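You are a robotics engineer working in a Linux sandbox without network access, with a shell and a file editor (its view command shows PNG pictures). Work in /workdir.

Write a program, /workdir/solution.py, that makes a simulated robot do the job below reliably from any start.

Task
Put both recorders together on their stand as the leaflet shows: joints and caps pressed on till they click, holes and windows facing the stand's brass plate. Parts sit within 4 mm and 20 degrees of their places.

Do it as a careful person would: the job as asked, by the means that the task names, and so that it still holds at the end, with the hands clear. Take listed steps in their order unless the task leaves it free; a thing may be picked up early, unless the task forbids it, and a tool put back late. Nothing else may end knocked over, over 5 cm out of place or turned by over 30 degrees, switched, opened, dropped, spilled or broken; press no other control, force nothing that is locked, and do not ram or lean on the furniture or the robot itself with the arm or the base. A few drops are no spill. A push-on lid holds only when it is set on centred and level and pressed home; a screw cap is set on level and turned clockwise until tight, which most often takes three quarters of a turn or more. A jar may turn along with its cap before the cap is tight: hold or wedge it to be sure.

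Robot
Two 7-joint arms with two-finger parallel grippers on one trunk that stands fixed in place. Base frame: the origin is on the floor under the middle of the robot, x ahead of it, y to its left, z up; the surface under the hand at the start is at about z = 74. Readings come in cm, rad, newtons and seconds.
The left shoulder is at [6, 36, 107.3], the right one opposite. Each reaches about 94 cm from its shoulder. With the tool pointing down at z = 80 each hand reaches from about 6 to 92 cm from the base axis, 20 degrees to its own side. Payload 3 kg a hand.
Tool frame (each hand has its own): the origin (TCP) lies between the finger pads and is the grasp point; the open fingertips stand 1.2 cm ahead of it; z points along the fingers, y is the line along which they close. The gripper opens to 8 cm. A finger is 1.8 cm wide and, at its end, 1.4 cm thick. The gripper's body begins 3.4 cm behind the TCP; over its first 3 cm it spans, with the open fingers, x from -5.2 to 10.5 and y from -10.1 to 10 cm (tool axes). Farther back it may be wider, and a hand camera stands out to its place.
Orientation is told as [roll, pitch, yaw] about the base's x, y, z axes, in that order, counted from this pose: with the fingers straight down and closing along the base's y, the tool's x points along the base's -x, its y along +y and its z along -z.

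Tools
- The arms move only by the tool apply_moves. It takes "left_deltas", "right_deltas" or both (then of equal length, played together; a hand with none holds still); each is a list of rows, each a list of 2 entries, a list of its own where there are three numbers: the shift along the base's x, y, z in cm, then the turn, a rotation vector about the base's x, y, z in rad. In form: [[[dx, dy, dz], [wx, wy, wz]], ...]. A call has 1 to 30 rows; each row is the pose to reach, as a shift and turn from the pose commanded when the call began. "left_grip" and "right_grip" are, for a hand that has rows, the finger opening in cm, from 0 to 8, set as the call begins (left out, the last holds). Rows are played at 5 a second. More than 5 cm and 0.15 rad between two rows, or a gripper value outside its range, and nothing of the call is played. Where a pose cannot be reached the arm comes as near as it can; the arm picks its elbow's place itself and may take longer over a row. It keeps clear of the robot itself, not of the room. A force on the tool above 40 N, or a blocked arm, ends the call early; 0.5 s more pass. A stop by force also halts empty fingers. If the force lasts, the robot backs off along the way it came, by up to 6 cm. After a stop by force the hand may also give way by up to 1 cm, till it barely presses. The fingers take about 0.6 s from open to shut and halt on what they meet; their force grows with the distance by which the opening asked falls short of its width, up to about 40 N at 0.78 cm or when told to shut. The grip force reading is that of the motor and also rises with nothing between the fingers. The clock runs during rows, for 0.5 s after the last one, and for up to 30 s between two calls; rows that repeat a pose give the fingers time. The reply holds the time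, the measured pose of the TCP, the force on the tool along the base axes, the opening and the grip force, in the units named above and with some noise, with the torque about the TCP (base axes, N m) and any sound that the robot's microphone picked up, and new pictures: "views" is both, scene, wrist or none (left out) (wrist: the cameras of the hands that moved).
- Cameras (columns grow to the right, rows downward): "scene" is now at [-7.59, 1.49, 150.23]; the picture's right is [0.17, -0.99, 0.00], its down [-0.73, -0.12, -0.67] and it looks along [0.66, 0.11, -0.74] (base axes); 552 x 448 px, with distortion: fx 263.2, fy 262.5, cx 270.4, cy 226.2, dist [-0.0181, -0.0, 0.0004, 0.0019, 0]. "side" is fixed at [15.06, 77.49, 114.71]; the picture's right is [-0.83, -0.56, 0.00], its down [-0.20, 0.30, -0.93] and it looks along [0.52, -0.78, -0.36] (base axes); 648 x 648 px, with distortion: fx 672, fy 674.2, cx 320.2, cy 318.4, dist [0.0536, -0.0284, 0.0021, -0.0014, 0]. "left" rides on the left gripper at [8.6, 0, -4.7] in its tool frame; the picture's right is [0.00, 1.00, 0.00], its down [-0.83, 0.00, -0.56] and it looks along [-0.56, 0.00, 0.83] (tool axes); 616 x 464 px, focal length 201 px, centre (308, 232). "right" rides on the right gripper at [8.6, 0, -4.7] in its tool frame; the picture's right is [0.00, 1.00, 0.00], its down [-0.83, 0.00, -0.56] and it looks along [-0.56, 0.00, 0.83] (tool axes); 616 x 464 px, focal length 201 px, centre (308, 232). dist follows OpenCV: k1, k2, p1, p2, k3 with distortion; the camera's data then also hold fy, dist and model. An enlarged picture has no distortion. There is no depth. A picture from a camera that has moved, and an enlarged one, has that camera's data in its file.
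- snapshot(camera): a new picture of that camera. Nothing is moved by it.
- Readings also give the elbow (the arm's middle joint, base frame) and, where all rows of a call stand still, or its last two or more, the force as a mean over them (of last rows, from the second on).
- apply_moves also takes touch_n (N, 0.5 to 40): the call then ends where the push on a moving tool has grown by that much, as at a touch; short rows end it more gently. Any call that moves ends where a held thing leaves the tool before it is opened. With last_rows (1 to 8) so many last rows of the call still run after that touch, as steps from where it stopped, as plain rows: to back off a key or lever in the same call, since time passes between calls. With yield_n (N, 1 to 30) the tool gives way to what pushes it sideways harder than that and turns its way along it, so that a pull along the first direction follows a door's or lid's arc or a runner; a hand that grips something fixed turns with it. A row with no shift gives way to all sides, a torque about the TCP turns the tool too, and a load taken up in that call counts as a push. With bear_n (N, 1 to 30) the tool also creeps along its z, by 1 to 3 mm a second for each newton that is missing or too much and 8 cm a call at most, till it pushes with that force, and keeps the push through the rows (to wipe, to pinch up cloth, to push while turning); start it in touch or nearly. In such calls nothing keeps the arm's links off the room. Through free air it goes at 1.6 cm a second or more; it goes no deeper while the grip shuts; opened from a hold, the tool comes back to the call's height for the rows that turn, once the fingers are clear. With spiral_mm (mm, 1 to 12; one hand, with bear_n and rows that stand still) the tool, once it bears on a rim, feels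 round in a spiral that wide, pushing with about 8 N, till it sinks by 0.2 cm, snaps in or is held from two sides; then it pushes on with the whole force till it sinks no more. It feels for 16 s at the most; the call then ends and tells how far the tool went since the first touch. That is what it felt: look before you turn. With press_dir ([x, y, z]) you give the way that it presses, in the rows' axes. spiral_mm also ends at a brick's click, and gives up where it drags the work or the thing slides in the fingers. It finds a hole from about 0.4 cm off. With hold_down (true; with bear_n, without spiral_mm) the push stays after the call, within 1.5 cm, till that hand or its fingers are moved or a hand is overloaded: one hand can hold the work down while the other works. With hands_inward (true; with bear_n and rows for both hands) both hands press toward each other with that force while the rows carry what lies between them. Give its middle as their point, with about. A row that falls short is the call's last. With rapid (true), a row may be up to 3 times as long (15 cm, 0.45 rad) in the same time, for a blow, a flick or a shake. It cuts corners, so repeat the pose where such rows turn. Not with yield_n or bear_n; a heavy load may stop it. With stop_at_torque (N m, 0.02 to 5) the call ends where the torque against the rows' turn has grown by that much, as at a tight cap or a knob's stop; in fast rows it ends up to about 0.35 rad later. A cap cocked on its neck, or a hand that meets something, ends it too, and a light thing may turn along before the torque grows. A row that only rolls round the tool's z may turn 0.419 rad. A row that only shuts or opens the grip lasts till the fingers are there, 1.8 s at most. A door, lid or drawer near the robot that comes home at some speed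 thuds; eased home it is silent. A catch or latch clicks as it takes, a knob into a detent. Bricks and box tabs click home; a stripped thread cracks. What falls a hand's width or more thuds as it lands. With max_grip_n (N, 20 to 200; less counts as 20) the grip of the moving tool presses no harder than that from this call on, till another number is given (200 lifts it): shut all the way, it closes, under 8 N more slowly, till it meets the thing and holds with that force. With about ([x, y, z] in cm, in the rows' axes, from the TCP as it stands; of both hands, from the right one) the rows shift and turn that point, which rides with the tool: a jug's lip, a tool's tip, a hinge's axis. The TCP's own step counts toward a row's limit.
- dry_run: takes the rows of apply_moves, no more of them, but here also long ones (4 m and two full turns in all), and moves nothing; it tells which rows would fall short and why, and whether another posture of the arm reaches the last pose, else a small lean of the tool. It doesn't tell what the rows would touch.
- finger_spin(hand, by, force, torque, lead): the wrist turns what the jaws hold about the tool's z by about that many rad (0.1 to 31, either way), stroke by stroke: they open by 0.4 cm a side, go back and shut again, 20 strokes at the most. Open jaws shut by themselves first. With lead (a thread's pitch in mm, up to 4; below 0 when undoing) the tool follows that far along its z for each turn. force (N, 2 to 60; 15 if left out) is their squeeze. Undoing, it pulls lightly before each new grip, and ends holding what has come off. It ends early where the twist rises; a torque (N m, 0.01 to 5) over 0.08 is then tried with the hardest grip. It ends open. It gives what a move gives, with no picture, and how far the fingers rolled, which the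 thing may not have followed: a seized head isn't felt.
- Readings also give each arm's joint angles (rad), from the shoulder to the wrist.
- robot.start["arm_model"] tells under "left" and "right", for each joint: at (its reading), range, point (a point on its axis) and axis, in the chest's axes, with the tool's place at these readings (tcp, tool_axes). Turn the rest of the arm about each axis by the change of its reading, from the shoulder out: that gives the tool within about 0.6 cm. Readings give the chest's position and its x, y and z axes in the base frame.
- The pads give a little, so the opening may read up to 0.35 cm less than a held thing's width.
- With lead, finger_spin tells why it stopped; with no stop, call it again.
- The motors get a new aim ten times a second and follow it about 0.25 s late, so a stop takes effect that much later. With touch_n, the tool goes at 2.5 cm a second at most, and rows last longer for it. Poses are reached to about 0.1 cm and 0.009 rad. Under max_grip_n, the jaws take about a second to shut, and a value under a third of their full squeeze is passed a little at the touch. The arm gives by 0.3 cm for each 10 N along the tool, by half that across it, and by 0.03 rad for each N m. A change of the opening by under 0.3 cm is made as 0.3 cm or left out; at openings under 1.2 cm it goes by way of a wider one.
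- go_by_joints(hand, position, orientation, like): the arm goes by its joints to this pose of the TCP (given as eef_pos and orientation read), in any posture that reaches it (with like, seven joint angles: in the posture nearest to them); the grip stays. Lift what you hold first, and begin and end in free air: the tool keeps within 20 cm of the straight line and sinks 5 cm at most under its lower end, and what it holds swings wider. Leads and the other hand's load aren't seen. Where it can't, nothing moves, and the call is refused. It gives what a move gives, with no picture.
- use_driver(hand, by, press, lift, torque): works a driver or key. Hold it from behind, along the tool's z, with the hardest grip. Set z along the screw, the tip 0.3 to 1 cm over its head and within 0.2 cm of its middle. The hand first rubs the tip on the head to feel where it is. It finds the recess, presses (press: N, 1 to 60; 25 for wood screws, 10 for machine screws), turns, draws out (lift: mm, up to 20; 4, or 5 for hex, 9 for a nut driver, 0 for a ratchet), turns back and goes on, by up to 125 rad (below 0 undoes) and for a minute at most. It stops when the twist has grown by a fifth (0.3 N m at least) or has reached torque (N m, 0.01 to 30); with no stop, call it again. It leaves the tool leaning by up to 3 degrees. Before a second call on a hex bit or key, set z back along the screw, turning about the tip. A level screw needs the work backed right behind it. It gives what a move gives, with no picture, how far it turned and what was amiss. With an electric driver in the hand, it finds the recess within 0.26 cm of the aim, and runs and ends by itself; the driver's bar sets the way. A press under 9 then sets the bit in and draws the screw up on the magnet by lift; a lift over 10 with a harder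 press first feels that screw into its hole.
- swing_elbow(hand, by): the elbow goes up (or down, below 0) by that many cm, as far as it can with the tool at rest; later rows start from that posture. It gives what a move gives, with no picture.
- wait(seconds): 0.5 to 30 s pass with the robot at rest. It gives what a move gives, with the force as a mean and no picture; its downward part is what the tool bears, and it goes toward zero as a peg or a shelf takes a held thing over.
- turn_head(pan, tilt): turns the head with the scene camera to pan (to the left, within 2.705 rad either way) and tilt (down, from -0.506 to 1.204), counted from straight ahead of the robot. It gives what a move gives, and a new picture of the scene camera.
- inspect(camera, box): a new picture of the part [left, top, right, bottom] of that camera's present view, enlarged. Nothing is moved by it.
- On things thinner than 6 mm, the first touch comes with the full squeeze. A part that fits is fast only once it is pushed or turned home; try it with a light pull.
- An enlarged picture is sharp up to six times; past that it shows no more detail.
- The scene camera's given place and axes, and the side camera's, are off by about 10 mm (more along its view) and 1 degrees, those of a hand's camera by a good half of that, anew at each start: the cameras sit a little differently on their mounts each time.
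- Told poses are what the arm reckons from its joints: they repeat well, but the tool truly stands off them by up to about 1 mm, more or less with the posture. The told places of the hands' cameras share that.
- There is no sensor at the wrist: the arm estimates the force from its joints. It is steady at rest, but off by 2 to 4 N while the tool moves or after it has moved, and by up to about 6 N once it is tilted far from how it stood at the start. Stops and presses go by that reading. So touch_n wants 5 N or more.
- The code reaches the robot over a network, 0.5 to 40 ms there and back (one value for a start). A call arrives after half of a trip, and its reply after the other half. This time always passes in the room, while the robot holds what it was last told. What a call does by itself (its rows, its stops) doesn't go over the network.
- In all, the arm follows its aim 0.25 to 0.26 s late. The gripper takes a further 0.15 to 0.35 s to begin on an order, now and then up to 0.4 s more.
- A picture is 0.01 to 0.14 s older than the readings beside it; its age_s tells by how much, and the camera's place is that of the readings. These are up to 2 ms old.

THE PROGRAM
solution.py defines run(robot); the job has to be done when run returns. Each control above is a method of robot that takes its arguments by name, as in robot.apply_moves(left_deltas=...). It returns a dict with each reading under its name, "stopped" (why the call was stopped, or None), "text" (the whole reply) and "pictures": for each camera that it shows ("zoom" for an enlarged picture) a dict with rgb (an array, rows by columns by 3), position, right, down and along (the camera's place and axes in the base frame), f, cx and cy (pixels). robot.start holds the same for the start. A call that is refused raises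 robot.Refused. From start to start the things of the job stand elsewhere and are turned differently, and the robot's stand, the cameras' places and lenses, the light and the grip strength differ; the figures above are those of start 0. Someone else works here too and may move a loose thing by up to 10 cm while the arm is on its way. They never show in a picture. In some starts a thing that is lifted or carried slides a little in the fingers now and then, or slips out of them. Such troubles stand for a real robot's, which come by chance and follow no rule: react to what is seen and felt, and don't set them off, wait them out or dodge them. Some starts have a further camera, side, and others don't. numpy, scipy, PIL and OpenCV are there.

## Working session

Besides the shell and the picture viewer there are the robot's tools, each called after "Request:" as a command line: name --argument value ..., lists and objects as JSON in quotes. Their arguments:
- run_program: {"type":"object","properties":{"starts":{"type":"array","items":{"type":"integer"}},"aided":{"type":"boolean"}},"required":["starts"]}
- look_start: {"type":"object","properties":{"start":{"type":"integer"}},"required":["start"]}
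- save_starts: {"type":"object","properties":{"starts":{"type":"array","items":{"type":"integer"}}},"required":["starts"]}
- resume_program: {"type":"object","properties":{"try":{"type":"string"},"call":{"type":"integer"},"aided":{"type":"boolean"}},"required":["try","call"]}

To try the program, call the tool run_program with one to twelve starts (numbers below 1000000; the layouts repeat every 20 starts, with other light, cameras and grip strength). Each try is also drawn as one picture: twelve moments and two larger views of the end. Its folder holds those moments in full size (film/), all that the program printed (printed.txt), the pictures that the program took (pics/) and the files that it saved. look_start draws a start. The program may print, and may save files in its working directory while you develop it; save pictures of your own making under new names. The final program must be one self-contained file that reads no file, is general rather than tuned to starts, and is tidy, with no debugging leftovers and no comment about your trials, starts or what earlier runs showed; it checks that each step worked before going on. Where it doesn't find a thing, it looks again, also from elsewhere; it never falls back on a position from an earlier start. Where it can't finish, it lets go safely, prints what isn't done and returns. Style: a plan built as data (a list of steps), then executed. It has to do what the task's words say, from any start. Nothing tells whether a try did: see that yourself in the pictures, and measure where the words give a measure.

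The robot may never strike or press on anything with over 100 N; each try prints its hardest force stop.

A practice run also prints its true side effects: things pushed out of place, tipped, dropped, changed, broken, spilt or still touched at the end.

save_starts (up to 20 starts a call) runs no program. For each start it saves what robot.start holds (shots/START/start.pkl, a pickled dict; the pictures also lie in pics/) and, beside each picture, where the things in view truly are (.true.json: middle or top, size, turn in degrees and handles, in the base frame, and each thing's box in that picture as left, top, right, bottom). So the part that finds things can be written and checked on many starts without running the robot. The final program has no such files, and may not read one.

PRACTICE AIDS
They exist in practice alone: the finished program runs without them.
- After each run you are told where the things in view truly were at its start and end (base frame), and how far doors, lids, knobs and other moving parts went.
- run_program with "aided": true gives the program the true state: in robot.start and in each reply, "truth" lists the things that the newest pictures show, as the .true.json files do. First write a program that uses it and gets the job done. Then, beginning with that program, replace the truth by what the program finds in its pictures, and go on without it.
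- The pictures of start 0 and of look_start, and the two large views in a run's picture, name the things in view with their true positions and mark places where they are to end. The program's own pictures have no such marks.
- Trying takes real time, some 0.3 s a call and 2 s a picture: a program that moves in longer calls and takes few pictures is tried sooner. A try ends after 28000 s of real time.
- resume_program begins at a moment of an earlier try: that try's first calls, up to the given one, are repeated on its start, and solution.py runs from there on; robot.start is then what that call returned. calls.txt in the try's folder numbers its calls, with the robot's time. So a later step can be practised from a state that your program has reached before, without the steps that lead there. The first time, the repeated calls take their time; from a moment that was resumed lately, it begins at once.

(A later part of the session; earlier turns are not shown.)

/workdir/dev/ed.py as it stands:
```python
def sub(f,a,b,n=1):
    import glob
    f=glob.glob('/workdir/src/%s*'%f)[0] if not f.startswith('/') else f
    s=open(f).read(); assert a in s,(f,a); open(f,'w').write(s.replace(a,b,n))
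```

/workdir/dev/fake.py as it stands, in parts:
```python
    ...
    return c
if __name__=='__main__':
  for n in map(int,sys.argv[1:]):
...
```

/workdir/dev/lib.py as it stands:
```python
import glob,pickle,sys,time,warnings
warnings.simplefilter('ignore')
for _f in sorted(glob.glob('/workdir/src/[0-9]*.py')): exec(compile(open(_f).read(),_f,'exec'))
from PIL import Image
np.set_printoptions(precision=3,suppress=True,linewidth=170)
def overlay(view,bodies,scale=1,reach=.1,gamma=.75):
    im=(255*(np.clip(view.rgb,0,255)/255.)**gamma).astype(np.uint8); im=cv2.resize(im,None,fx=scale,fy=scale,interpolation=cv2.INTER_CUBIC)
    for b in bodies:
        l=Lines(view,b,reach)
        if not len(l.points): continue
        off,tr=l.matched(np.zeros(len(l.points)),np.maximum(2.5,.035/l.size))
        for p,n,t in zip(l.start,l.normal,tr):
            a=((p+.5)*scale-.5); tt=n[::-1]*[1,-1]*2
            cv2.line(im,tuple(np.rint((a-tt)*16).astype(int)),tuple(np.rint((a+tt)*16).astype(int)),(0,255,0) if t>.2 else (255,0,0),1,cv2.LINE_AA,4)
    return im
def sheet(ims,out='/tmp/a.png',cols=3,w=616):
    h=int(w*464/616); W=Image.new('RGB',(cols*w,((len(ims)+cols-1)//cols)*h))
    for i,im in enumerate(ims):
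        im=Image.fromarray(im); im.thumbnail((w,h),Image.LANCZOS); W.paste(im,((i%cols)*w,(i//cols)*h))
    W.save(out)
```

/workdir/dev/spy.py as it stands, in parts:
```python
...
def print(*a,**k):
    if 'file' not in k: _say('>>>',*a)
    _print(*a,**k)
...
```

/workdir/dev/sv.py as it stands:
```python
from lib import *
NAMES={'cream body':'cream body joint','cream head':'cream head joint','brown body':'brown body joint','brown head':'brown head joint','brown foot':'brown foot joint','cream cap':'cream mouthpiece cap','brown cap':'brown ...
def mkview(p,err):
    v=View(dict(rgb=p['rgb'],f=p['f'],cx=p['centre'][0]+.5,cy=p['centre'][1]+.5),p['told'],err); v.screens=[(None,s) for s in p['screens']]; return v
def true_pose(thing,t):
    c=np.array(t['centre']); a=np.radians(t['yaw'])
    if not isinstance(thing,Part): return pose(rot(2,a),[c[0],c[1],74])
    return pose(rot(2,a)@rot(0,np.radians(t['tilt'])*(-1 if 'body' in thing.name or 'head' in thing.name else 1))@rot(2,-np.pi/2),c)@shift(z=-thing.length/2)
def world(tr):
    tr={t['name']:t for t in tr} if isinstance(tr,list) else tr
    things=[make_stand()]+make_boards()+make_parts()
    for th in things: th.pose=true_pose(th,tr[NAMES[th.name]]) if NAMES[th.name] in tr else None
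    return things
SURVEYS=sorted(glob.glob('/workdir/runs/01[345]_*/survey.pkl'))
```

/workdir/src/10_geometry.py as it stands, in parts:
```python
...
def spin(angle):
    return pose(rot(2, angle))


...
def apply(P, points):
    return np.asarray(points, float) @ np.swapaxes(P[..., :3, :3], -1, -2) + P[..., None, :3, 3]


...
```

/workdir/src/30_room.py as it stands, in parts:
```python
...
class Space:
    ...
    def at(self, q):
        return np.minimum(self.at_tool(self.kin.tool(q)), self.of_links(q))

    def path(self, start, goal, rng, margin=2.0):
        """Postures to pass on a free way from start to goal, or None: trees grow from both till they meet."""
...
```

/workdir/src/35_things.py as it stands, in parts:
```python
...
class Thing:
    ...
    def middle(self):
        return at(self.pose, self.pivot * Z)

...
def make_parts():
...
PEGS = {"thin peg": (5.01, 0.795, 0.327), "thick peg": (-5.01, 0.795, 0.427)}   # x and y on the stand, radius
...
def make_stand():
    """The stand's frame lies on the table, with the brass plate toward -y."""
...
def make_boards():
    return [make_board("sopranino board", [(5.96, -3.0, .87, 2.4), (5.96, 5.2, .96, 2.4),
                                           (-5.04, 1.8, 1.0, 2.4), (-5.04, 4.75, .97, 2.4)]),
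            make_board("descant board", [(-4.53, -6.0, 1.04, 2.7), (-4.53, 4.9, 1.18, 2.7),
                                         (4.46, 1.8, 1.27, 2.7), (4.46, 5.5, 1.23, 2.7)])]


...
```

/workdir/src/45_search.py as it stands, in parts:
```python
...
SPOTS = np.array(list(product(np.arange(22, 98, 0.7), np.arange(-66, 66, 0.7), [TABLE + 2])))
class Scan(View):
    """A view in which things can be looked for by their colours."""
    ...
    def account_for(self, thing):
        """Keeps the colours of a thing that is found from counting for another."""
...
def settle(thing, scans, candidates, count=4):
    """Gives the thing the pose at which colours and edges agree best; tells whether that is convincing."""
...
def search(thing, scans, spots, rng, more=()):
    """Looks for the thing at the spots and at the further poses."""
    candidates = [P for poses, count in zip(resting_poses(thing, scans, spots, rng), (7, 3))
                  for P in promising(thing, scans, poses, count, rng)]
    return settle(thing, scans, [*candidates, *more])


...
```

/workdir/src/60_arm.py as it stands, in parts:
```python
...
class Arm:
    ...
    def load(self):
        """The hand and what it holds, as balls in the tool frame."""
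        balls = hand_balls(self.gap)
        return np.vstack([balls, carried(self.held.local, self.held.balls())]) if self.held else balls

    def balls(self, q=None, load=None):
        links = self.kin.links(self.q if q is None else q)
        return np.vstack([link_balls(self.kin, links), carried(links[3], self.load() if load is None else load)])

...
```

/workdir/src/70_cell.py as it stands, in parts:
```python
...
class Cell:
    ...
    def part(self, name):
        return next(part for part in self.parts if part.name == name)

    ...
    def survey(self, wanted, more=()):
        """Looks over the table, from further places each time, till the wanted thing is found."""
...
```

```bash
cd /workdir/runs/016_start0; grep -v "  z " log.txt | cut -c1-170 | head -190
```

```text
   0    0.0 c  0.1  get_bearings 
  24   30.3 c  2.3   settle: True stand [15, 17, 21, 24] 114/114 503/513 0/0 col 0.82 err [0.03 0.12] yaw 0.3
  24   30.3 c  2.9   settle: True sopranino board [15, 17, 21, 24] 0/0 186/205 0/0 col 0.91 err [-0.01  0.06] yaw -180.0
  24   30.3 c  3.5   settle: True descant board [15, 17, 21, 24] 0/0 166/176 0/0 col 0.85 err [-0.02  0.16] yaw 0.7
  24   30.3 c  4.9   settle: True brown body [15, 17, 21, 24] 78/94 7/12 0/0 col 0.65 err [-41.27 -17.57  -0.46] tilt 97/90
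  24   30.3 c  5.6   settle: True cream body [15, 17, 21, 24] 240/242 113/114 0/0 col 0.97 err [ 0.03 -0.02  0.  ] tilt 90/90
  24   30.3 c  6.7   settle: True brown head [15, 17, 21, 24] 184/190 127/134 0/0 col 0.88 err [-0.02  0.18 -0.02] tilt 90/90
  24   30.3 c  7.3   settle: True cream head [15, 17, 21, 24] 165/170 136/143 0/0 col 0.85 err [ 0.07  0.   -0.01] tilt 89/90
  24   30.3 c  8.2   settle: True brown foot [15, 17, 21, 24] 43/48 151/154 0/0 col 0.69 err [-0.07  0.1   0.  ] tilt 0/0 yaw -164
  24   30.3 c  8.9   settle: True brown cap [15, 17, 21, 24] 103/104 156/164 0/0 col 1.15 err [-0.05  0.03 -0.01] tilt 88/89
  24   30.3 c  9.2   settle: True cream cap [15, 17, 21, 24] 68/68 80/82 0/0 col 1.20 err [ 0.01 -0.   -0.11] tilt 93/91
  24   30.3 c  9.2  get_bearings: 
      stand err [-0.03  0.02] yaw 0.3
      sopranino board err [-0.   -0.04] yaw 0.2
      descant board err [ -0.1  -50.94] yaw 5.2
      cream body err [ 0.03 -0.02  0.  ] tilt 90/90
      cream head err [ 0.07  0.   -0.01] tilt 89/90
      cream cap err [ 0.01 -0.   -0.11] tilt 93/91
      brown foot err [-0.07  0.1   0.  ] tilt 0/0 yaw -164
      brown body err [-41.27 -17.57  -0.46] tilt 97/90
      brown head err [-0.02  0.18 -0.02] tilt 90/90
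      brown cap err [-0.05  0.03 -0.01] tilt 88/89
  24   30.3 c  9.2  carry_out CREAM BODY
  24   30.3 c  9.2   examine cream body
  30   46.7 c  9.8    settle: True cream body [27, 30] 228/230 121/129 0/0 col 0.88 err [0.   0.03 0.01] tilt 90/90
  30   46.7 c  9.8    find_marks: True [27, 30] 227/229 130/134 112/112 err [0.   0.03 0.01] tilt 90/90
  30   46.7 c  9.8   misfit: aside 28.17 height -0.19 lean 1.572 turn 2.18
  36   61.0 c 10.8   take ('left', 'z7.3 t-0 a-11 s0.4')
  38   62.0 c 10.9    recognised: True cream body 112/113 47/53 56/56 err [0.13 0.09 0.05] tilt 90/90
  40   63.4 c 11.0    recognised: True cream body 101/105 40/43 56/56 err [0.16 0.1  0.05] tilt 90/90
  42   67.5 c 11.0   take: gap 1.57 want 1.57
  44   69.8 c 11.0   recognised: True cream body 73/75 38/45 39/40 err [0.12 0.06 0.07] tilt 90/90
  44   69.8 c 11.0   check_hold: slid 0.05 z7.4 t0 a-12 s0.5
  44   69.8 c 11.0   mount ('left', '')
  48   76.2 c 11.1    recognised: True cream body 72/75 38/45 40/40 err [ 0.    0.01 -0.08] tilt 0/0 yaw 0
  48   76.2 c 11.1    check_hold: slid 0.09 z7.4 t-0 a-12 s0.5
  57   87.9 c 12.0    recognised: True cream body 210/217 135/146 82/83 err [-0.03  0.03 -0.04] tilt 0/0 yaw 0
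  57   87.9 c 12.0    recognised: True stand 74/74 183/187 0/0 err [-0.02  0.01] yaw 0.3
  57   87.9 c 12.0    measure: True [50, 52, 57]
  59   90.4 c 12.0    press from [-3.2  0.1  4.2] err [-0.03  0.03 -0.05] tilt 0/0 yaw 1
  69  103.6 c 12.2   recognised: True cream body 233/238 68/73 112/112 err [0.01 0.01 0.03] tilt 0/0 yaw 1
  69  103.6 c 12.2   recognised: True stand 46/46 138/139 0/0 err [-0.01  0.03] yaw 0.5
  69  103.6 c 12.2   measure: True [68, 69]
  69  103.6 c 12.2   misfit: aside 0.02 height -0.02 lean 0.002 turn 0.00
  69  103.6 c 12.2  >>> The cream body sits on the thin peg.
  69  103.6 c 12.2  carry_out CREAM HEAD
  69  103.6 c 12.2   examine cream head
  79  119.6 c 12.6    settle: True cream head [75, 79] 115/119 104/128 0/0 col 0.66 err [ 0.06 -0.01  0.04] tilt 90/90
  79  119.6 c 12.7    find_marks: True [75, 79] 114/119 100/125 30/32 err [ 0.07 -0.01  0.04] tilt 90/90
  79  119.6 c 12.7   misfit: aside 16.60 height -15.84 lean 1.568 turn 2.11
  86  135.5 c 14.3   take ('left', 'z3.7 t-15 a3 s0.4')
  88  136.4 c 14.3    recognised: True cream head 67/67 43/44 15/16 err [0.14 0.01 0.04] tilt 90/90
  90  138.0 c 14.4    recognised: True cream head 64/65 35/47 15/16 err [ 0.15 -0.    0.08] tilt 91/90
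  92  141.9 c 14.4   take: gap 1.76 want 1.78
  94  144.2 c 14.4   recognised: True cream head 36/36 32/46 15/16 err [0.16 0.   0.05] tilt 91/90
  94  144.2 c 14.4   check_hold: slid 0.04 z3.8 t-15 a3 s0.4
  94  144.2 c 14.4   mount ('left', '')
  99  150.8 c 14.5    recognised: True cream head 36/37 33/46 16/16 err [-0.01 -0.05  0.04] tilt 0/0 yaw 1
  99  150.8 c 14.5    check_hold: slid 0.06 z3.7 t-15 a3 s0.4
 106  158.9 c 15.2    recognised: True cream head 85/93 77/102 16/16 err [-0.01 -0.    0.04] tilt 0/0 yaw 1
 106  158.9 c 15.2    recognised: True cream body 91/97 56/64 0/0 err [ 0.02 -0.03 -0.  ] tilt 1/0 yaw 10
 106  158.9 c 15.2    measure: True [101, 104, 106]
 108  161.3 c 15.2    press from [-3.2 -0.2  4.6] err [-0.01  0.01  0.07] tilt 0/0 yaw 0
 117  171.8 c 15.2    ! apply_moves None heard: snap
 122  177.0 c 15.3   recognised: True cream head 125/138 63/66 30/32 err [-0.02 -0.04  0.  ] tilt 0/0 yaw 1
 122  177.0 c 15.3   recognised: True cream body 49/53 12/12 26/26 err [ 0.01 -0.01 -0.03] tilt 0/0 yaw 3
 122  177.0 c 15.3   measure: True [121, 122]
 122  177.0 c 15.3   misfit: aside 0.02 height 0.04 lean 0.008 turn 0.00
 122  177.0 c 15.3  >>> The cream head sits on the cream body.
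 122  177.0 c 15.3  carry_out CREAM CAP
 122  177.0 c 15.3   examine cream cap
 131  190.4 c 15.7    settle: True cream cap [128, 131] 38/38 70/71 0/0 col 1.04 err [ 0.05 -0.05 -0.01] tilt 91/91
 131  190.4 c 15.7   misfit: aside 16.86 height -23.32 lean 1.588 turn 0.00
 136  201.4 c 16.9   take ('right', 'z1.4 t-0 a-1 s0.4')
 138  202.4 c 16.9    recognised: True cream cap 18/18 44/45 0/0 err [ 0.01 -0.06  0.02] tilt 91/91
 140  203.9 c 17.0    recognised: True cream cap 18/18 46/47 0/0 err [-0.01 -0.06  0.04] tilt 91/91
 142  208.0 c 17.0   take: gap 2.14 want 2.09
 144  210.3 c 17.0   recognised: True cream cap 4/4 45/45 0/0 err [0.03 0.03 0.11] tilt 92/91
 144  210.3 c 17.0   check_hold: slid 0.07 z1.4 t-0 a-1 s0.5
 144  210.3 c 17.0   mount ('right', 'any turn')
 150  218.8 c 17.1    recognised: True cream cap 4/4 45/45 0/0 err [ 0.01 -0.07 -0.04] tilt 0/1
 150  218.8 c 17.1    check_hold: slid 0.01 z1.4 t-1 a-1 s0.5
 158  227.5 c 17.6    recognised: True cream cap 24/24 73/73 0/0 err [0.1  0.02 0.02] tilt 0/0
 158  227.5 c 17.6    recognised: True cream head 103/130 64/81 16/16 err [ 0.08 -0.04 -0.07] tilt 1/0 yaw 7
 158  227.5 c 17.6    measure: True [152, 155, 158]
 160  229.9 c 17.6    press from [-4.2 -0.7 -0.3] err [ 0.06 -0.02  0.01] tilt 0/0
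 169  241.0 c 17.6    ! apply_moves None heard: snap
 174  246.2 c 17.7   recognised: True cream cap 21/21 31/35 0/0 err [0.09 0.03 0.04] tilt 2/0
 174  246.2 c 17.7   recognised: True cream head 41/56 32/33 16/16 err [0.09 0.04 0.05] tilt 1/0 yaw 5
 174  246.2 c 17.7   measure: True [173, 174]
 174  246.2 c 17.7   misfit: aside 0.02 height -0.09 lean 0.028 turn 0.00
 174  246.2 c 17.7  >>> The cream cap sits on the cream head.
 174  246.2 c 17.7  carry_out BROWN FOOT
 174  246.2 c 17.7   examine brown foot
 183  261.5 c 18.2    settle: True brown foot [179, 183] 75/92 147/148 0/0 col 0.99 err [0.09 0.02 0.01] tilt 0/0 yaw -164
 183  261.5 c 18.3    find_marks: True [179, 183] 75/92 143/145 16/16 err [0.1  0.02 0.02] tilt 0/0 yaw -0
 183  261.5 c 18.3   misfit: aside 14.31 height -1.98 lean 0.003 turn 0.90
 186  268.4 c 19.3   take ('left', 'z4.8 t90 a-53 s0.0')
 188  269.3 c 19.3    recognised: True brown foot 21/26 78/81 0/0 err [-0.    0.12  0.06] tilt 0/0 yaw -0
 190  270.6 c 19.4    recognised: True brown foot 31/42 75/76 0/0 err [-0.01  0.13  0.06] tilt 0/0 yaw -0
 192  274.8 c 19.4   take: gap 2.56 want 2.55
 194  277.1 c 19.4   recognised: True brown foot 25/34 69/70 0/0 err [-0.03  0.13  0.09] tilt 0/0 yaw -0
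 194  277.1 c 19.4   check_hold: slid 0.02 z4.8 t89 a75 s0.0
 194  277.1 c 19.4   mount ('left', '')
 196  279.4 c 19.5    recognised: True brown foot 34/34 70/70 0/0 err [0.01 0.16 0.08] tilt 0/0 yaw 0
 196  279.4 c 19.5    check_hold: slid 0.01 z4.8 t89 a75 s0.0
 206  292.5 c 20.2    recognised: True brown foot 80/82 144/147 6/6 err [-0.08  0.02  0.03] tilt 0/0 yaw 0
 206  292.5 c 20.2    recognised: True stand 62/63 168/171 0/0 err [0.   0.01] yaw 0.5
 206  292.5 c 20.2    measure: True [198, 201, 206]
 208  294.7 c 20.2    press from [-1.7 -0.1  0. ] err [-0.04  0.    0.  ] tilt 0/0 yaw 1
 209  296.3 c 20.2    ! apply_moves stopped in row 5 (left hand): the force on the tool changed by as much as was asked; the commanded pose now lies on the row's line, as
 232  321.7 c 20.4   recognised: True brown foot 43/52 126/128 0/0 err [0.02 0.05 0.02] tilt 0/0 yaw 3
 232  321.7 c 20.4   recognised: True stand 0/0 100/100 0/0 err [ 0.05 -0.  ] yaw 0.3
 232  321.7 c 20.4   measure: True [231, 232]
 232  321.7 c 20.4   misfit: aside 0.02 height 0.02 lean 0.001 turn 0.06
 232  321.7 c 20.4  >>> The brown foot sits on the thick peg.
 232  321.7 c 20.4  carry_out BROWN BODY
 232  321.7 c 20.4   examine brown body
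 239  332.7 c 21.0    settle: False brown body [236, 239] 63/224 13/71 0/0 col -0.07 err [-42.6  -16.87   0.32] tilt 70/90
 239  332.7 c 21.0   >>> brown body: the brown body is not where it was
 239  332.7 c 21.0   examine brown body
 239  332.7 c 21.0    survey brown body
 253  352.1 c 21.5     settle: False stand [242, 245, 249, 253] 27/143 397/507 0/0 col 0.30 err [-0.02  0.06] yaw 0.1
 253  352.1 c 22.6     settle: False stand [242, 245, 249, 253] 27/143 397/507 0/0 col 0.30 err [-0.02  0.06] yaw 0.1
 253  352.1 c 23.7     settle: True brown body [242, 245, 249, 253] 237/244 97/99 0/0 col 0.79 err [ 0.06  0.22 -0.  ] tilt 90/90
 253  352.1 c 23.8     settle: True brown head [242, 245, 249, 253] 179/188 138/143 0/0 col 0.83 err [ 0.07  0.21 -0.05] tilt 90/90
 253  352.1 c 23.8     settle: True brown cap [242, 245, 249, 253] 80/81 105/130 0/0 col 1.09 err [-0.03  0.03 -0.05] tilt 91/89
 261  367.2 c 24.4    settle: True brown body [257, 261] 227/240 82/98 0/0 col 0.76 err [ 0.08  0.12 -0.03] tilt 90/90
 261  367.2 c 24.5    find_marks: True [257, 261] 223/240 93/103 192/192 err [0.08 0.12 0.02] tilt 90/90
 261  367.2 c 24.5   misfit: aside 26.41 height -4.54 lean 1.570 turn 2.22
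 263  372.6 c 25.3   take ('left', 'z10.5 t-0 a2 s0.0')
 265  373.5 c 25.3    recognised: True brown body 116/118 48/49 96/96 err [0.05 0.07 0.04] tilt 90/90
 267  374.9 c 25.4    recognised: True brown body 93/114 42/47 65/65 err [0.06 0.09 0.07] tilt 90/90
 269  379.0 c 25.4   take: gap 2.14 want 2.07
 271  381.4 c 25.4   recognised: True brown body 83/96 36/43 31/32 err [0.09 0.08 0.06] tilt 90/90
 271  381.4 c 25.4   check_hold: slid 0.07 z10.5 t-0 a1 s0.0
 271  381.4 c 25.5   mount ('left', '')
 276  388.7 c 25.6    recognised: True brown body 87/95 37/42 31/32 err [-0.06 -0.06 -0.02] tilt 0/0 yaw -1
 276  388.7 c 25.6    check_hold: slid 0.06 z10.5 t-0 a4 s0.1
 284  399.1 c 26.3    recognised: True brown body 182/222 90/115 64/80 err [-0.03 -0.   -0.02] tilt 0/0 yaw -0
 284  399.1 c 26.3    recognised: True brown foot 74/75 111/114 16/16 err [-0.03  0.04 -0.04] tilt 1/0 yaw 0
 284  399.1 c 26.3    measure: True [278, 282, 284]
 286  401.6 c 26.3    press from [-1.4  0.6  4.2] err [-0.05 -0.04 -0.01] tilt 0/0 yaw -0
 293  409.8 c 26.4    ! apply_moves None heard: snap
 298  415.0 c 26.5   recognised: True brown body 168/171 46/53 96/96 err [ 0.04 -0.01 -0.02] tilt 0/0 yaw -1
 298  415.0 c 26.5   recognised: True brown foot 40/46 56/70 16/16 err [ 0.04  0.02 -0.1 ] tilt 0/0 yaw 1
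 298  415.0 c 26.5   measure: True [297, 298]
 298  415.0 c 26.5   misfit: aside 0.05 height 0.05 lean 0.005 turn 0.00
 298  415.0 c 26.5  >>> The brown body sits on the brown foot.
 298  415.0 c 26.5  carry_out BROWN HEAD
 298  415.0 c 26.5   examine brown head
 309  433.8 c 27.2    settle: True brown head [305, 309] 153/166 111/129 0/0 col 0.82 err [ 0.02  0.05 -0.05] tilt 90/90
 309  433.8 c 27.2    find_marks: True [305, 309] 153/166 111/132 36/36 err [ 0.02  0.05 -0.05] tilt 90/90
 309  433.8 c 27.2   misfit: aside 18.42 height -20.84 lean 1.569 turn 2.22
 311  438.4 c 28.0   take ('left', 'z3.7 t-0 a3 s0.0')
 313  439.4 c 28.0    recognised: True brown head 81/82 38/38 18/18 err [0.1  0.05 0.04] tilt 90/90
 315  440.8 c 28.0    recognised: True brown head 75/76 49/49 18/18 err [0.05 0.05 0.02] tilt 90/90
 319  448.5 c 28.1   >>> brown head: the brown head is not between the fingers as it should be
 319  448.5 c 28.1   examine brown head
 326  458.1 c 28.5    settle: True brown head [322, 326] 151/166 110/130 0/0 col 0.80 err [-0.01  0.08  0.01] tilt 90/90
 326  458.1 c 28.6    find_marks: True [322, 326] 152/166 112/130 36/36 err [-0.01  0.08  0.01] tilt 90/90
 326  458.1 c 28.6   misfit: aside 18.43 height -20.78 lean 1.569 turn 2.20
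 328  462.9 c 29.3   take ('left', 'z3.7 t-0 a2 s0.0')
 330  463.8 c 29.3    recognised: True brown head 81/82 35/35 18/18 err [0.1  0.07 0.07] tilt 90/90
 332  465.2 c 29.3    recognised: True brown head 75/76 51/51 18/18 err [0.06 0.08 0.04] tilt 90/90
 336  473.0 c 29.4   >>> brown head: the brown head is not between the fingers as it should be
 336  473.0 c 29.4   examine brown head
 342  481.4 c 29.8    settle: True brown head [339, 342] 147/168 115/133 0/0 col 0.83 err [ 0.02  0.11 -0.03] tilt 90/90
 342  481.4 c 29.9    find_marks: True [339, 342] 146/168 112/130 36/36 err [ 0.02  0.11 -0.03] tilt 90/90
 342  481.4 c 29.9   misfit: aside 18.47 height -20.83 lean 1.567 turn 2.20
 344  485.6 c 30.6   take ('left', 'z3.7 t-0 a5 s0.0')
 346  486.5 c 30.7    recognised: True brown head 81/82 36/36 18/18 err [0.07 0.11 0.04] tilt 90/90
 348  487.8 c 30.7    recognised: True brown head 74/76 48/48 18/18 err [0.05 0.11 0.04] tilt 90/90
 352  495.4 c 30.7   >>> brown head: the brown head is not between the fingers as it should be
 352  495.4 c 30.7   examine brown head
 360  508.3 c 31.2    settle: True brown head [356, 360] 158/168 101/132 0/0 col 0.79 err [-0.01  0.12  0.03] tilt 89/90
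 360  508.3 c 31.3    find_marks: True [356, 360] 158/168 99/127 36/36 err [0.   0.12 0.02] tilt 90/90
 360  508.3 c 31.3   misfit: aside 18.56 height -20.81 lean 1.563 turn 2.15
 362  512.9 c 32.0   take ('left', 'z3.7 t-0 a5 s0.0')
 364  513.9 c 32.1    recognised: True brown head 81/82 36/36 18/18 err [0.09 0.05 0.03] tilt 90/90
 366  515.2 c 32.1    recognised: True brown head 75/76 47/48 18/18 err [0.04 0.08 0.04] tilt 90/90
 370  522.8 c 32.1   >>> brown head: the brown head is not between the fingers as it should be
 370  522.8 c 32.1   examine brown head
 376  531.4 c 32.6    settle: True brown head [373, 376] 142/168 110/131 0/0 col 0.80 err [-0.03  0.06 -0.02] tilt 90/90
 376  531.4 c 32.6    find_marks: True [373, 376] 142/168 104/130 36/36 err [-0.03  0.06 -0.02] tilt 90/90
 376  531.4 c 32.6   misfit: aside 18.58 height -20.81 lean 1.570 turn 2.24
 378  535.6 c 33.4   take ('left', 'z3.7 t-0 a6 s0.0')
 380  536.6 c 33.4    recognised: True brown head 81/82 37/37 18/18 err [0.05 0.07 0.06] tilt 90/90
 382  537.9 c 33.4    recognised: True brown head 74/76 43/44 18/18 err [0.06 0.06 0.06] tilt 90/90
 386  545.7 c 33.4   >>> brown head: the brown head is not between the fingers as it should be
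```

View /workdir/runs/016_start0/film.png

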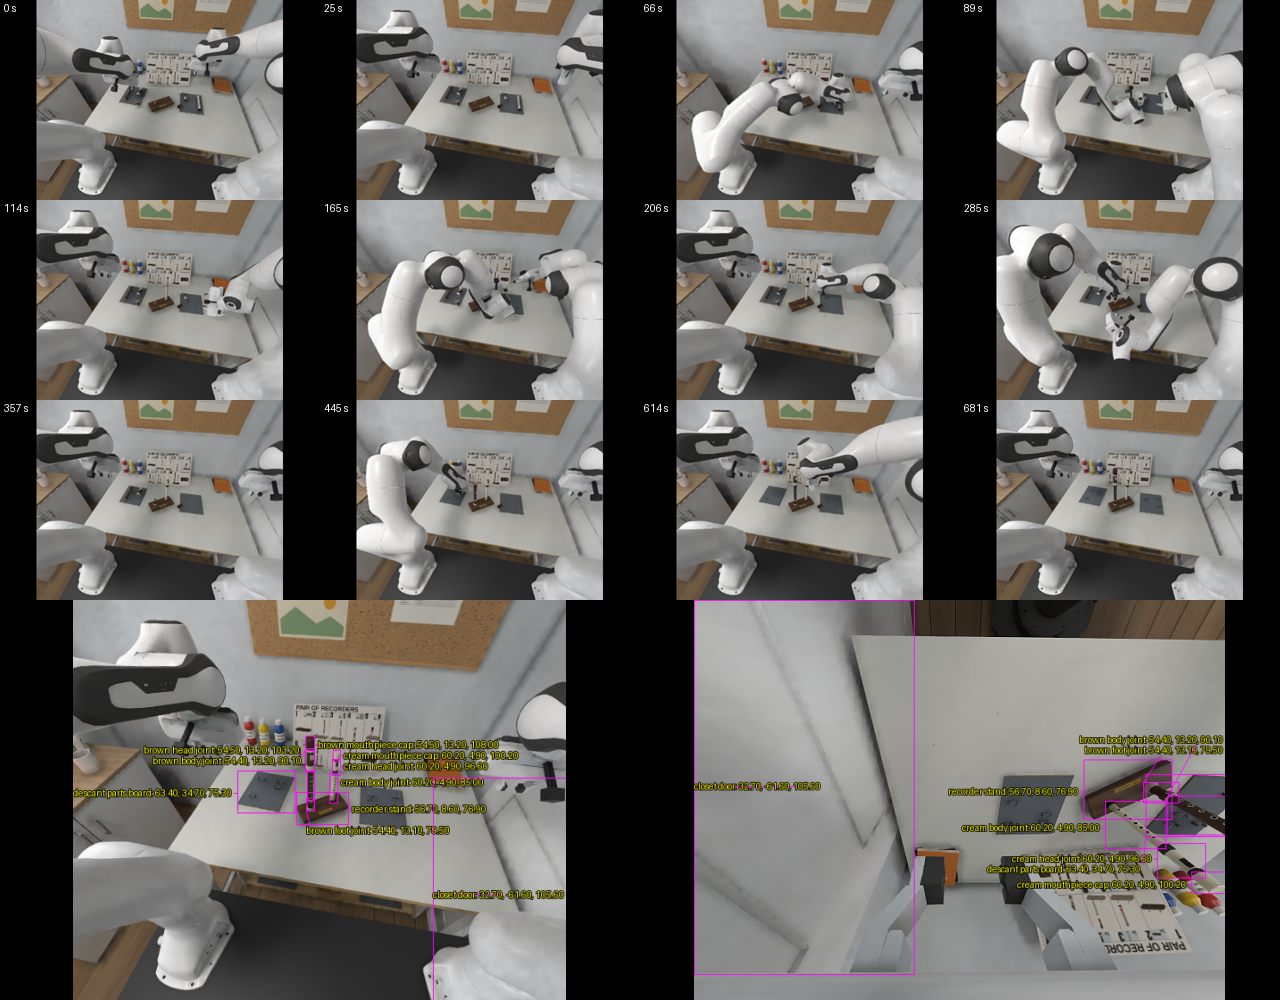

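```bash
cd /workdir/runs/016_start0; awk '/press from/{printf "\n%s\n", $0} /  z /{printf "%s:%s ", $(NF-6), $(NF-2)} /heard/{printf "SNAP "}' log.txt | tr -d ']' | cut -c1-400; grep -A30 "^ 208" log.txt | grep " z " | cut -c20-80 | head -24; tail -32 log.txt | grep -v "  z " | cut -c1-150
```

```text
  59   90.4 c 12.0    press from [-3.2  0.1  4.2 err [-0.03  0.03 -0.05 tilt 0/0 yaw 1
0.24:4.3 -0.01:4.6 -0.03:9.4 -0.03:14.9 -0.04:19.5 -0.03:7.5 
 108  161.3 c 15.2    press from [-3.2 -0.2  4.6 err [-0.01  0.01  0.07 tilt 0/0 yaw 0
0.97:5.8 0.89:7.9 f: f: 0.59:12.7 0.50:16.3 0.46:18.1 0.38:21.6 SNAP f: 0.01:3.9 
 160  229.9 c 17.6    press from [-4.2 -0.7 -0.3 err [ 0.06 -0.02  0.01 tilt 0/0
0.89:-0.5 0.69:0.1 0.48:0.5 0.29:0.8 0.09:0.8 0.05:3.9 0.05:6.2 f: SNAP -0.06:12.2 -0.05:-0.7 
 208  294.7 c 20.2    press from [-1.7 -0.1  0.  err [-0.04  0.    0.   tilt 0/0 yaw 1
3.02:2.5 3.00:7.2 2.52:7.5 f: 2.23:1.9 2.03:2.4 1.82:2.2 f: f: f: 1.04:1.1 f: 0.62:1.5 0.38:0.6 0.25:0.3 f: 0.03:5.5 0.03:10.1 0.03:14.8 f:1.2 
 286  401.6 c 26.3    press from [-1.4  0.6  4.2 err [-0.05 -0.04 -0.01 tilt 0/0 yaw -0
0.96:7.5 0.76:9.1 0.61:11.1 0.51:13.3 0.43:16.4 0.29:17.5 SNAP 0.06:16.2 0.07:7.6 
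 416  583.6 c 35.6    press from [-2.4  0.7  4.6 err [-0.01 -0.06  0.02 tilt 0/0 yaw 1
1.09:7.5 0.95:10.3 0.73:9.2 0.60:10.6 0.51:13.9 f: 0.30:20.1 0.11:19.9 SNAP -0.05:19.5 -0.05:8.7 
 470  657.2 c 38.4    press from [-3.8  2.8  3.2 err [ 0.08  0.   -0.   tilt 0/0
0.88:2.8 0.69:3.2 0.52:2.3 f: f: f: 0.02:13.5 SNAP -0.12:17.4 -0.11:4.4 
     z 3.02 f [-0.2  0.   2.5] gap 2.56
     z 3.00 f [-1.5  0.6  7.2] gap 2.56
     z 2.52 f [-1.8  0.5  7.5] gap 2.56
     z 2.45 f [-0.7  0.2  2. ] gap 2.56
     z 2.23 f [-0.8 -0.2  1.9] gap 2.56
     z 2.03 f [-0.9 -0.1  2.4] gap 2.56
     z 1.82 f [-0.3  0.1  2.2] gap 2.56
     z 1.62 f [-0.8 -0.4  2. ] gap 2.56
     z 1.42 f [-1.8 -0.7  2. ] gap 2.56
     z 1.20 f [-1.3 -0.3  1. ] gap 2.56
     z 1.04 f [-1.4  0.   1.1] gap 2.56
     z 0.82 f [-1.2  0.3  1. ] gap 2.56
     z 0.62 f [-0.  -0.4  1.5] gap 2.56
     z 0.38 f [0.2 0.1 0.6] gap 2.56
     z 0.25 f [-0.2  0.1  0.3] gap 2.56
     z 0.03 f [-0.3 -0.5  1. ] gap 2.56
     z 0.03 f [-1.8  0.   5.5] gap 2.56
     z 0.03 f [-3.8  1.1 10.1] gap 2.56
     z 0.03 f [-5.5  2.  14.8] gap 2.56
     z 0.03 f [ 0.1 -0.7  1.2] gap 2.56
 430  600.1 c 35.8   examine brown cap
 443  618.8 c 36.3    settle: True brown cap [437, 443] 51/52 66/70 0/0 col 1.01 err [-0.03 -0.03 -0.  ] tilt 89/89
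 443  618.8 c 36.3   misfit: aside 18.98 height -30.38 lean 1.560 turn 0.00
 449  633.5 c 37.8   take ('left', 'z1.8 t-0 a0 s0.4')
 451  634.5 c 37.8    recognised: True brown cap 24/24 47/47 0/0 err [0.02 0.11 0.05] tilt 89/89
 453  635.8 c 37.8    recognised: True brown cap 24/24 48/48 0/0 err [0.01 0.13 0.08] tilt 89/89
 455  639.9 c 37.8   take: gap 2.85 want 2.76
 457  642.2 c 37.9   recognised: True brown cap 16/16 46/46 0/0 err [0.08 0.11 0.13] tilt 89/89
 457  642.2 c 37.9   check_hold: slid 0.07 z1.8 t-0 a0 s0.5
 457  642.2 c 37.9   mount ('left', 'any turn')
 461  647.6 c 38.0    recognised: True brown cap 15/16 45/46 0/0 err [ 0.11  0.13 -0.17] tilt 0/0
 461  647.6 c 38.0    check_hold: slid 0.01 z1.8 t-0 a0 s0.5
 468  654.8 c 38.4    recognised: True brown cap 46/49 56/59 0/0 err [ 0.03  0.03 -0.06] tilt 0/0
 468  654.8 c 38.4    recognised: True brown head 103/138 54/82 12/12 err [ 0.09  0.04 -0.08] tilt 1/0 yaw 0
 468  654.8 c 38.4    measure: True [463, 466, 468]
 470  657.2 c 38.4    press from [-3.8  2.8  3.2] err [ 0.08  0.   -0.  ] tilt 0/0
 478  667.6 c 38.4    ! apply_moves None heard: snap
 483  672.8 c 38.5   recognised: True brown cap 45/50 23/39 0/0 err [ 0.07  0.05 -0.05] tilt 2/0
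 483  672.8 c 38.5   recognised: True brown head 54/57 33/33 11/11 err [0.03 0.05 0.  ] tilt 0/0 yaw 1
 483  672.8 c 38.5   measure: True [482, 483]
 483  672.8 c 38.5   misfit: aside 0.09 height -0.03 lean 0.042 turn 0.00
 483  672.8 c 38.5  >>> The brown cap sits on the brown head.
 487  681.5 c 38.6  end
```

```bash
cd /workdir/dev; cat > rp.py <<'E'
"""rebuild scans of a logged run"""
from sv import *
import os
def run_dir(r): return sorted(glob.glob('/workdir/runs/'+r+'*'))[0] if not os.path.isdir('/workdir/runs/'+r) else '/workdir/runs/'+r
class Run:
    def __init__(s,r):
        s.d=run_dir(r); s.pics={p['n']:p for p in pickle.load(open(s.d+'/pics.pkl','rb'))}
        s.stand,s.boards,s.parts=make_stand(),make_boards(),make_parts(); s.things=[s.stand,*s.boards,*s.parts]; s.by={t.name:t for t in s.things}
    def state(s,n):
        for k,(P,m,b) in s.pics[n]['things'].items(): s.by[k].pose=P; s.by[k].marks=m
    def white(s,arm): return next(p['white'] for p in s.pics.values() if p['arm']==arm and p['white'] is not None)
    def err(s,arm): return [p['error'] for p in s.pics.values() if p['arm']==arm][-1].copy()
    def scan(s,n,bare=False):
        p=s.pics[n]; rgb=np.array(Image.open(s.d+'/pics/%03d_zoom.png'%n).convert('RGB'))
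        v=Scan(dict(rgb=rgb,f=p['f'],cx=p['centre'][0]+.5,cy=p['centre'][1]+.5),p['told'],s.err(p['arm']),p['white'] if p['white'] is not None else s.white(p['arm']))
        v.screens=[(s.by.get(o),b) for o,b in p['screens'] if not (bare and o)]; v.n=n; return v
    def show(s,ns,cols=2,w=616,state=True,things=None):
        ims=[]
        for n in ns:
            if state: s.state(n)
            im=overlay(s.scan(n),[t for t in things or s.things if t.pose is not None]); cv2.putText(im,str(n),(4,14),0,.5,(255,255,0)); ims.append(im)
        sheet(ims,cols=cols,w=w)
if __name__=='__main__':
    Run(sys.argv[1]).show([int(a) for a in sys.argv[2:]],cols=2 if len(sys.argv)<7 else 3,w=616 if len(sys.argv)<7 else 500)
E
python rp.py 016 15 17 21 24
```

```text
Traceback (most recent call last):
  File "/workdir/dev/rp.py", line 24, in <module>
    Run(sys.argv[1]).show([int(a) for a in sys.argv[2:]],cols=2 if len(sys.argv)<7 else 3,w=616 if len(sys.argv)<7 else 500)
    ~~~~~~~~~~~~~~~~~~~~~^^^^^^^^^^^^^^^^^^^^^^^^^^^^^^^^^^^^^^^^^^^^^^^^^^^^^^^^^^^^^^^^^^^^^^^^^^^^^^^^^^^^^^^^^^^^^^^^^^^
  File "/workdir/dev/rp.py", line 21, in show
    im=overlay(s.scan(n),[t for t in things or s.things if t.pose is not None]); cv2.putText(im,str(n),(4,14),0,.5,(255,255,0)); ims.append(im)
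               ~~~~~~^^^
  File "/workdir/dev/rp.py", line 14, in scan
    p=s.pics[n]; rgb=np.array(Image.open(s.d+'/pics/%03d_zoom.png'%n).convert('RGB'))
                              ~~~~~~~~~~^^^^^^^^^^^^^^^^^^^^^^^^^^^^^
FileNotFoundError: [Errno 2] No such file or directory: '/workdir/runs/016_start0/pics/015_zoom.png'
```

View /tmp/a.png

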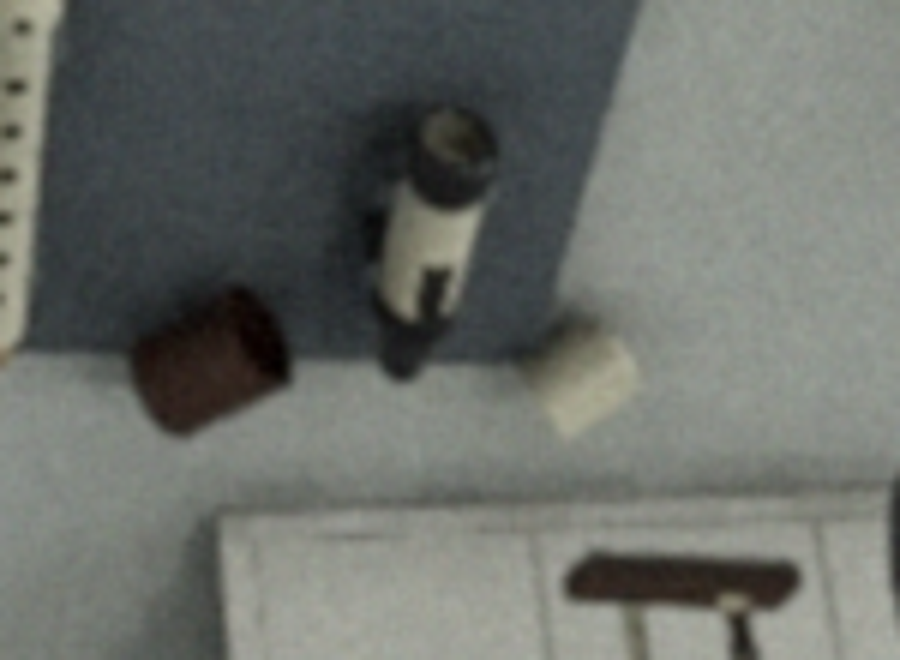

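```bash
cd /workdir/runs/016_start0; ls . pics | head -50; ls pics | wc -l; head -30 calls.txt | cut -c1-120; df -h /workdir | tail -1; du -sh /workdir/runs
```

```text
.:
calls.txt
film
film.png
log.txt
pics
pics.pkl
printed.txt
solution.py

pics:
000_left.json
000_left.png
000_right.json
000_right.png
000_scene.json
000_scene.png
000_side.json
000_side.png
006_zoom.json
006_zoom.png
008_zoom.json
008_zoom.png
012_zoom.json
012_zoom.png
014_zoom.json
014_zoom.png
018_zoom.json
018_zoom.png
020_zoom.json
020_zoom.png
025_zoom.json
025_zoom.png
029_zoom.json
029_zoom.png
033_zoom.json
033_zoom.png
037_zoom.json
037_zoom.png
047_zoom.json
047_zoom.png
049_zoom.json
049_zoom.png
054_zoom.json
054_zoom.png
059_zoom.json
059_zoom.png
062_zoom.json
062_zoom.png
064_zoom.json
230
1 1.4 s go_by_joints
2 3.7 s go_by_joints
3 4.6 s apply_moves
4 6.7 s apply_moves
5 6.7 s inspect
6 8.9 s apply_moves
7 8.9 s inspect
8 10.2 s apply_moves
9 12.4 s apply_moves
10 12.4 s inspect
11 14.7 s apply_moves
12 14.7 s inspect
13 16.9 s go_by_joints
14 18.8 s go_by_joints
15 18.8 s inspect
16 20.6 s go_by_joints
17 20.6 s inspect
18 23.0 s go_by_joints
19 25.0 s go_by_joints
20 27.0 s go_by_joints
21 27.0 s inspect
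22 28.7 s go_by_joints
23 30.3 s go_by_joints
24 30.3 s inspect
25 40.2 s go_by_joints
26 42.2 s go_by_joints
27 42.2 s inspect
28 44.5 s go_by_joints
29 46.7 s go_by_joints
30 46.8 s inspect
/dev/vda        252G  2.2G   79G   3% /
592M	/workdir/runs
```

```bash
cd /workdir/dev; python - <<'E'
from ed import sub
f='/workdir/dev/rp.py'
sub(f,"rgb=np.array(Image.open(s.d+'/pics/%03d_zoom.png'%n)","rgb=np.array(Image.open(s.files[n])")
sub(f,"        s.stand,s.boards","        fs=sorted(glob.glob(s.d+'/pics/*_zoom.png'),key=lambda f:int(os.path.basename(f).split('_')[0])); s.files=dict(zip(s.pics,fs[len(fs)-len(s.pics):]))\n        s.stand,s.boards")
E
python rp.py 016 15 17 21 24
```

```text
(no output)
```

View /tmp/a.png

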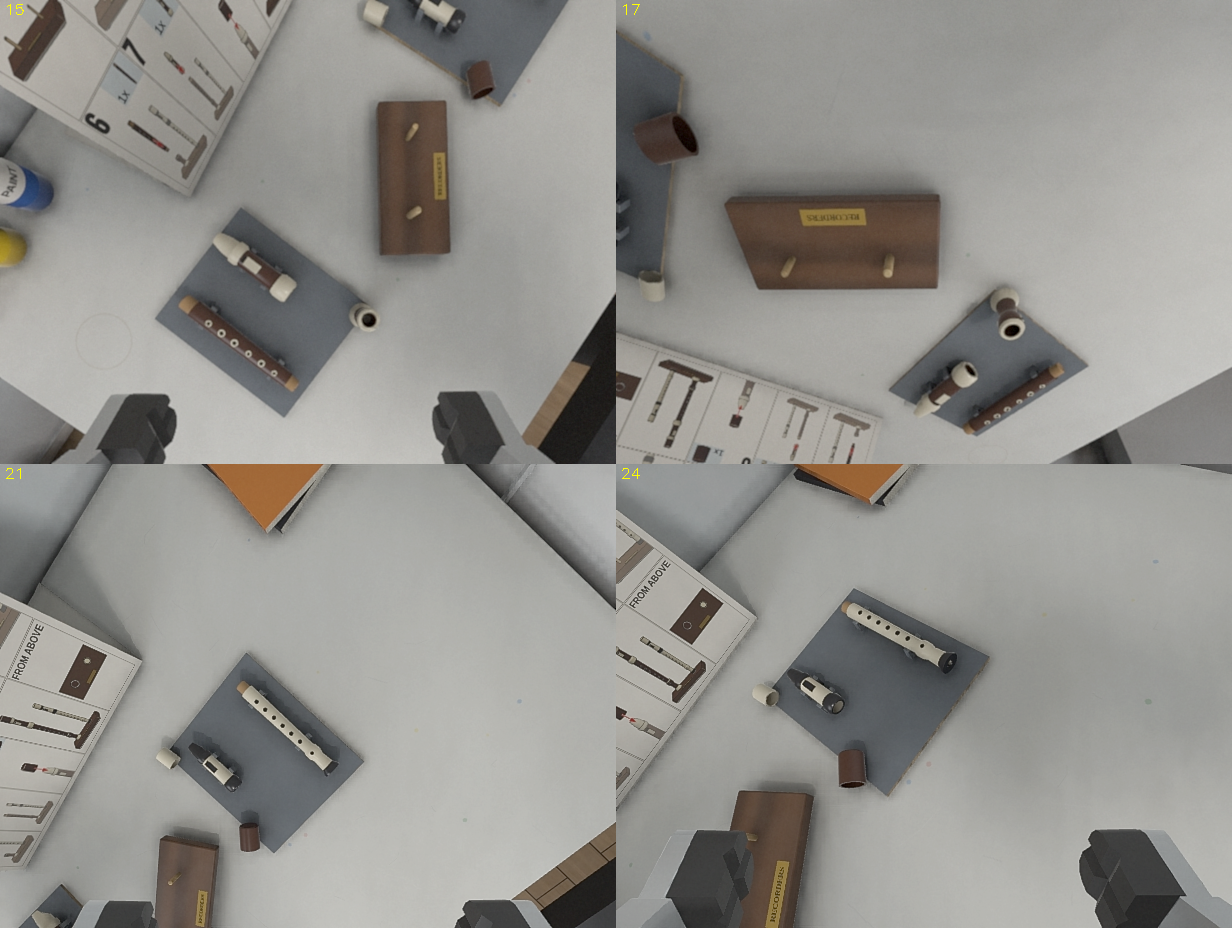

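```bash
cd /workdir/dev; cat > /tmp/e.py <<'E'
import sys; sys.path.insert(0,'/workdir/dev')
from ed import sub
sub('70','''        """Finds the loose parts, the large ones first; each may also be at one of the further poses."""
        for thing in [self.stand, *sorted(self.parts, key=lambda part: (not part.bearer, -part.length))]:
            if thing is not self.stand and not thing.bearer:
                before, thing.marks = thing.pose, False
                if not (before is not None and settle(thing, scans, [before]) or search(thing, scans, SPOTS, self.rng, more)):
                    thing.pose = before
            for scan in scans:
                scan.account_for(thing)
''','''        """Finds the loose parts, the large ones first: each where it was, else round the boards and the stand,
        at one of the further poses, or anywhere on the table."""
        near = cdist(SPOTS, [thing.middle for thing in (self.stand, *self.boards)]).min(1) < 18
        table = (SPOTS[:, 0] < self.middle[0] + 16) & (SPOTS[:, 0] > self.middle[0] - 36)
        for thing in [self.stand, *sorted(self.parts, key=lambda part: (not part.bearer, -part.length))]:
            if thing is not self.stand and not thing.bearer:
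                before, thing.marks = thing.pose, False
                if not (before is not None and settle(thing, scans, [before])
                        or any(search(thing, scans, SPOTS[table & area], self.rng, more) for area in (near, ~near))):
                    thing.pose = None
            for scan in scans:
                scan.account_for(thing)
''')
sub('70','''        options = [board.pose @ spin(turn) for board in self.boards for turn in (0, np.pi)]
        axes = np.vstack([[0 * Z]] + [apply(part.pose, part.balls()[:, :3]) for part in self.parts if part.pose is not None])
        for board in self.boards:
            posts = np.array([place[:3, 3] for place, _, _ in board.blocks[1:]])
            board.pose = min(options, key=lambda P: np.minimum(cdist(apply(P, posts), axes).min(1), 3.5).sum())
''','''        axes = np.vstack([[0 * Z]] + [apply(part.pose, part.balls()[:, :3]) for part in self.parts if part.pose is not None])

        def emptiness(poses):
            posts = [at(P @ place, 0 * Z) for board, P in zip(self.boards, poses) for place, _, _ in board.blocks[1:]]
            return np.minimum(cdist(posts, axes).min(1), 3.5).sum()

        options = [np.array([board.pose for board in self.boards[::order]]) @ spin(turns)
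                   for order in (1, -1) for turns in product((0, np.pi), repeat=2)]
        self.boards[0].pose, self.boards[1].pose = min(options, key=emptiness)
''')
sub('35','''def make_stand():
    """The stand's frame lies on the table, with the brass plate toward -y."""''','''def make_stand(covered=()):
    """The stand's frame lies on the table, with the brass plate toward -y; covered pegs are left out."""''')
sub('35','for x, y, radius in PEGS.values():','for x, y, radius in (peg for name, peg in PEGS.items() if name not in covered):')
E
python /tmp/e.py; python - <<'E'
import pickle
d=pickle.load(open('/workdir/runs/014_start30/survey.pkl','rb'))
def sh(x,k=0):
    if isinstance(x,dict): return {a:sh(b) for a,b in x.items()}
    if isinstance(x,(list,tuple)): return [len(x),sh(x[0])] if len(x) else []
    return getattr(x,'shape',type(x).__name__)
print(sh(d)); e=pickle.load(open('errs.pkl','rb')); print(list(e.items())[0])
E
cat s1.py | head -20
```

```text
{'truth': [10, {'name': 'str', 'centre': [3, 'float'], 'size': [3, 'float'], 'yaw': 'float', 'tilt': 'int', 'foot_top_z': [2, 'float']}], 'views': [4, [2, 'str']], 'fingers': {'left': [2, [3, {'rgb': (464, 616, 3), 'f': 'float', 'centre': (2,), 'told': (4, 4), 'screens': []}]], 'right': [2, [3, {'rgb': (464, 616, 3), 'f': 'float', 'centre': (2,), 'told': (4, 4), 'screens': []}]]}, 'err': {'left': (4, 4), 'right': (4, 4)}, 'truth1': [9, {'name': 'str', 'centre': [3, 'float'], 'size': [3, 'float'], 'yaw': 'float', 'tilt': 'int', 'foot_top_z': [2, 'float']}]}
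(('/workdir/runs/013_start1/survey.pkl', 'left'), array([[ 9.99966020e-01,  2.28960846e-03,  7.91931579e-03,
         9.33403147e-02],
       [-2.28265205e-03,  9.99997001e-01, -8.87338098e-04,
        -2.43606771e-01],
       [-7.92132370e-03,  8.69230905e-04,  9.99968248e-01,
        -3.38133158e-01],
       [ 0.00000000e+00,  0.00000000e+00,  0.00000000e+00,
         1.00000000e+00]]))
class Cell:
    def __init__(self, robot):
        self.robot, self.reading = robot, robot.start
        self.things = []
        self.arms = [Arm(self, n) for n in ("left", "right")]
    def call(self, tool, **a):
        r = getattr(self.robot, tool)(**a)
        if "left_eef_pos" in r: self.reading = r
        return r
    def solids(self, without=()):
        return [box(shift(80, 0, 75), (300, 300, 12)), box(shift(80, -63, 100), (300, 10, 300)), box(shift(100, 0, 87), (50, 200, 28)), box(shift(-10, 0, 120), (24, 24, 90))]
def run(robot):
    c = Cell(robot); out = {'truth': robot.start['truth'], 'views': [], 'fingers': {}, 'err': {}}
    def pack(v): return dict(rgb=v.rgb.astype(np.uint8), f=v.f, centre=v.centre, told=v.told, screens=[s for _, s in v.screens])
    for a in c.arms:
        a.park(); p = a.calibrate(); print(a.name, a.error[:3, 3], rotvec(a.error[:3, :3]), [f.support for _, f in p])
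        out['fingers'][a.name] = [(pack(v), f.pose, g) for (v, f), g in zip(p, (2.5, 8))]; out['err'][a.name] = a.error.copy()
    for a in c.arms:
        s = a.side
        for way in ((-.1, .15 * s, 1), (-.75, -.35 * s, 1)):
```

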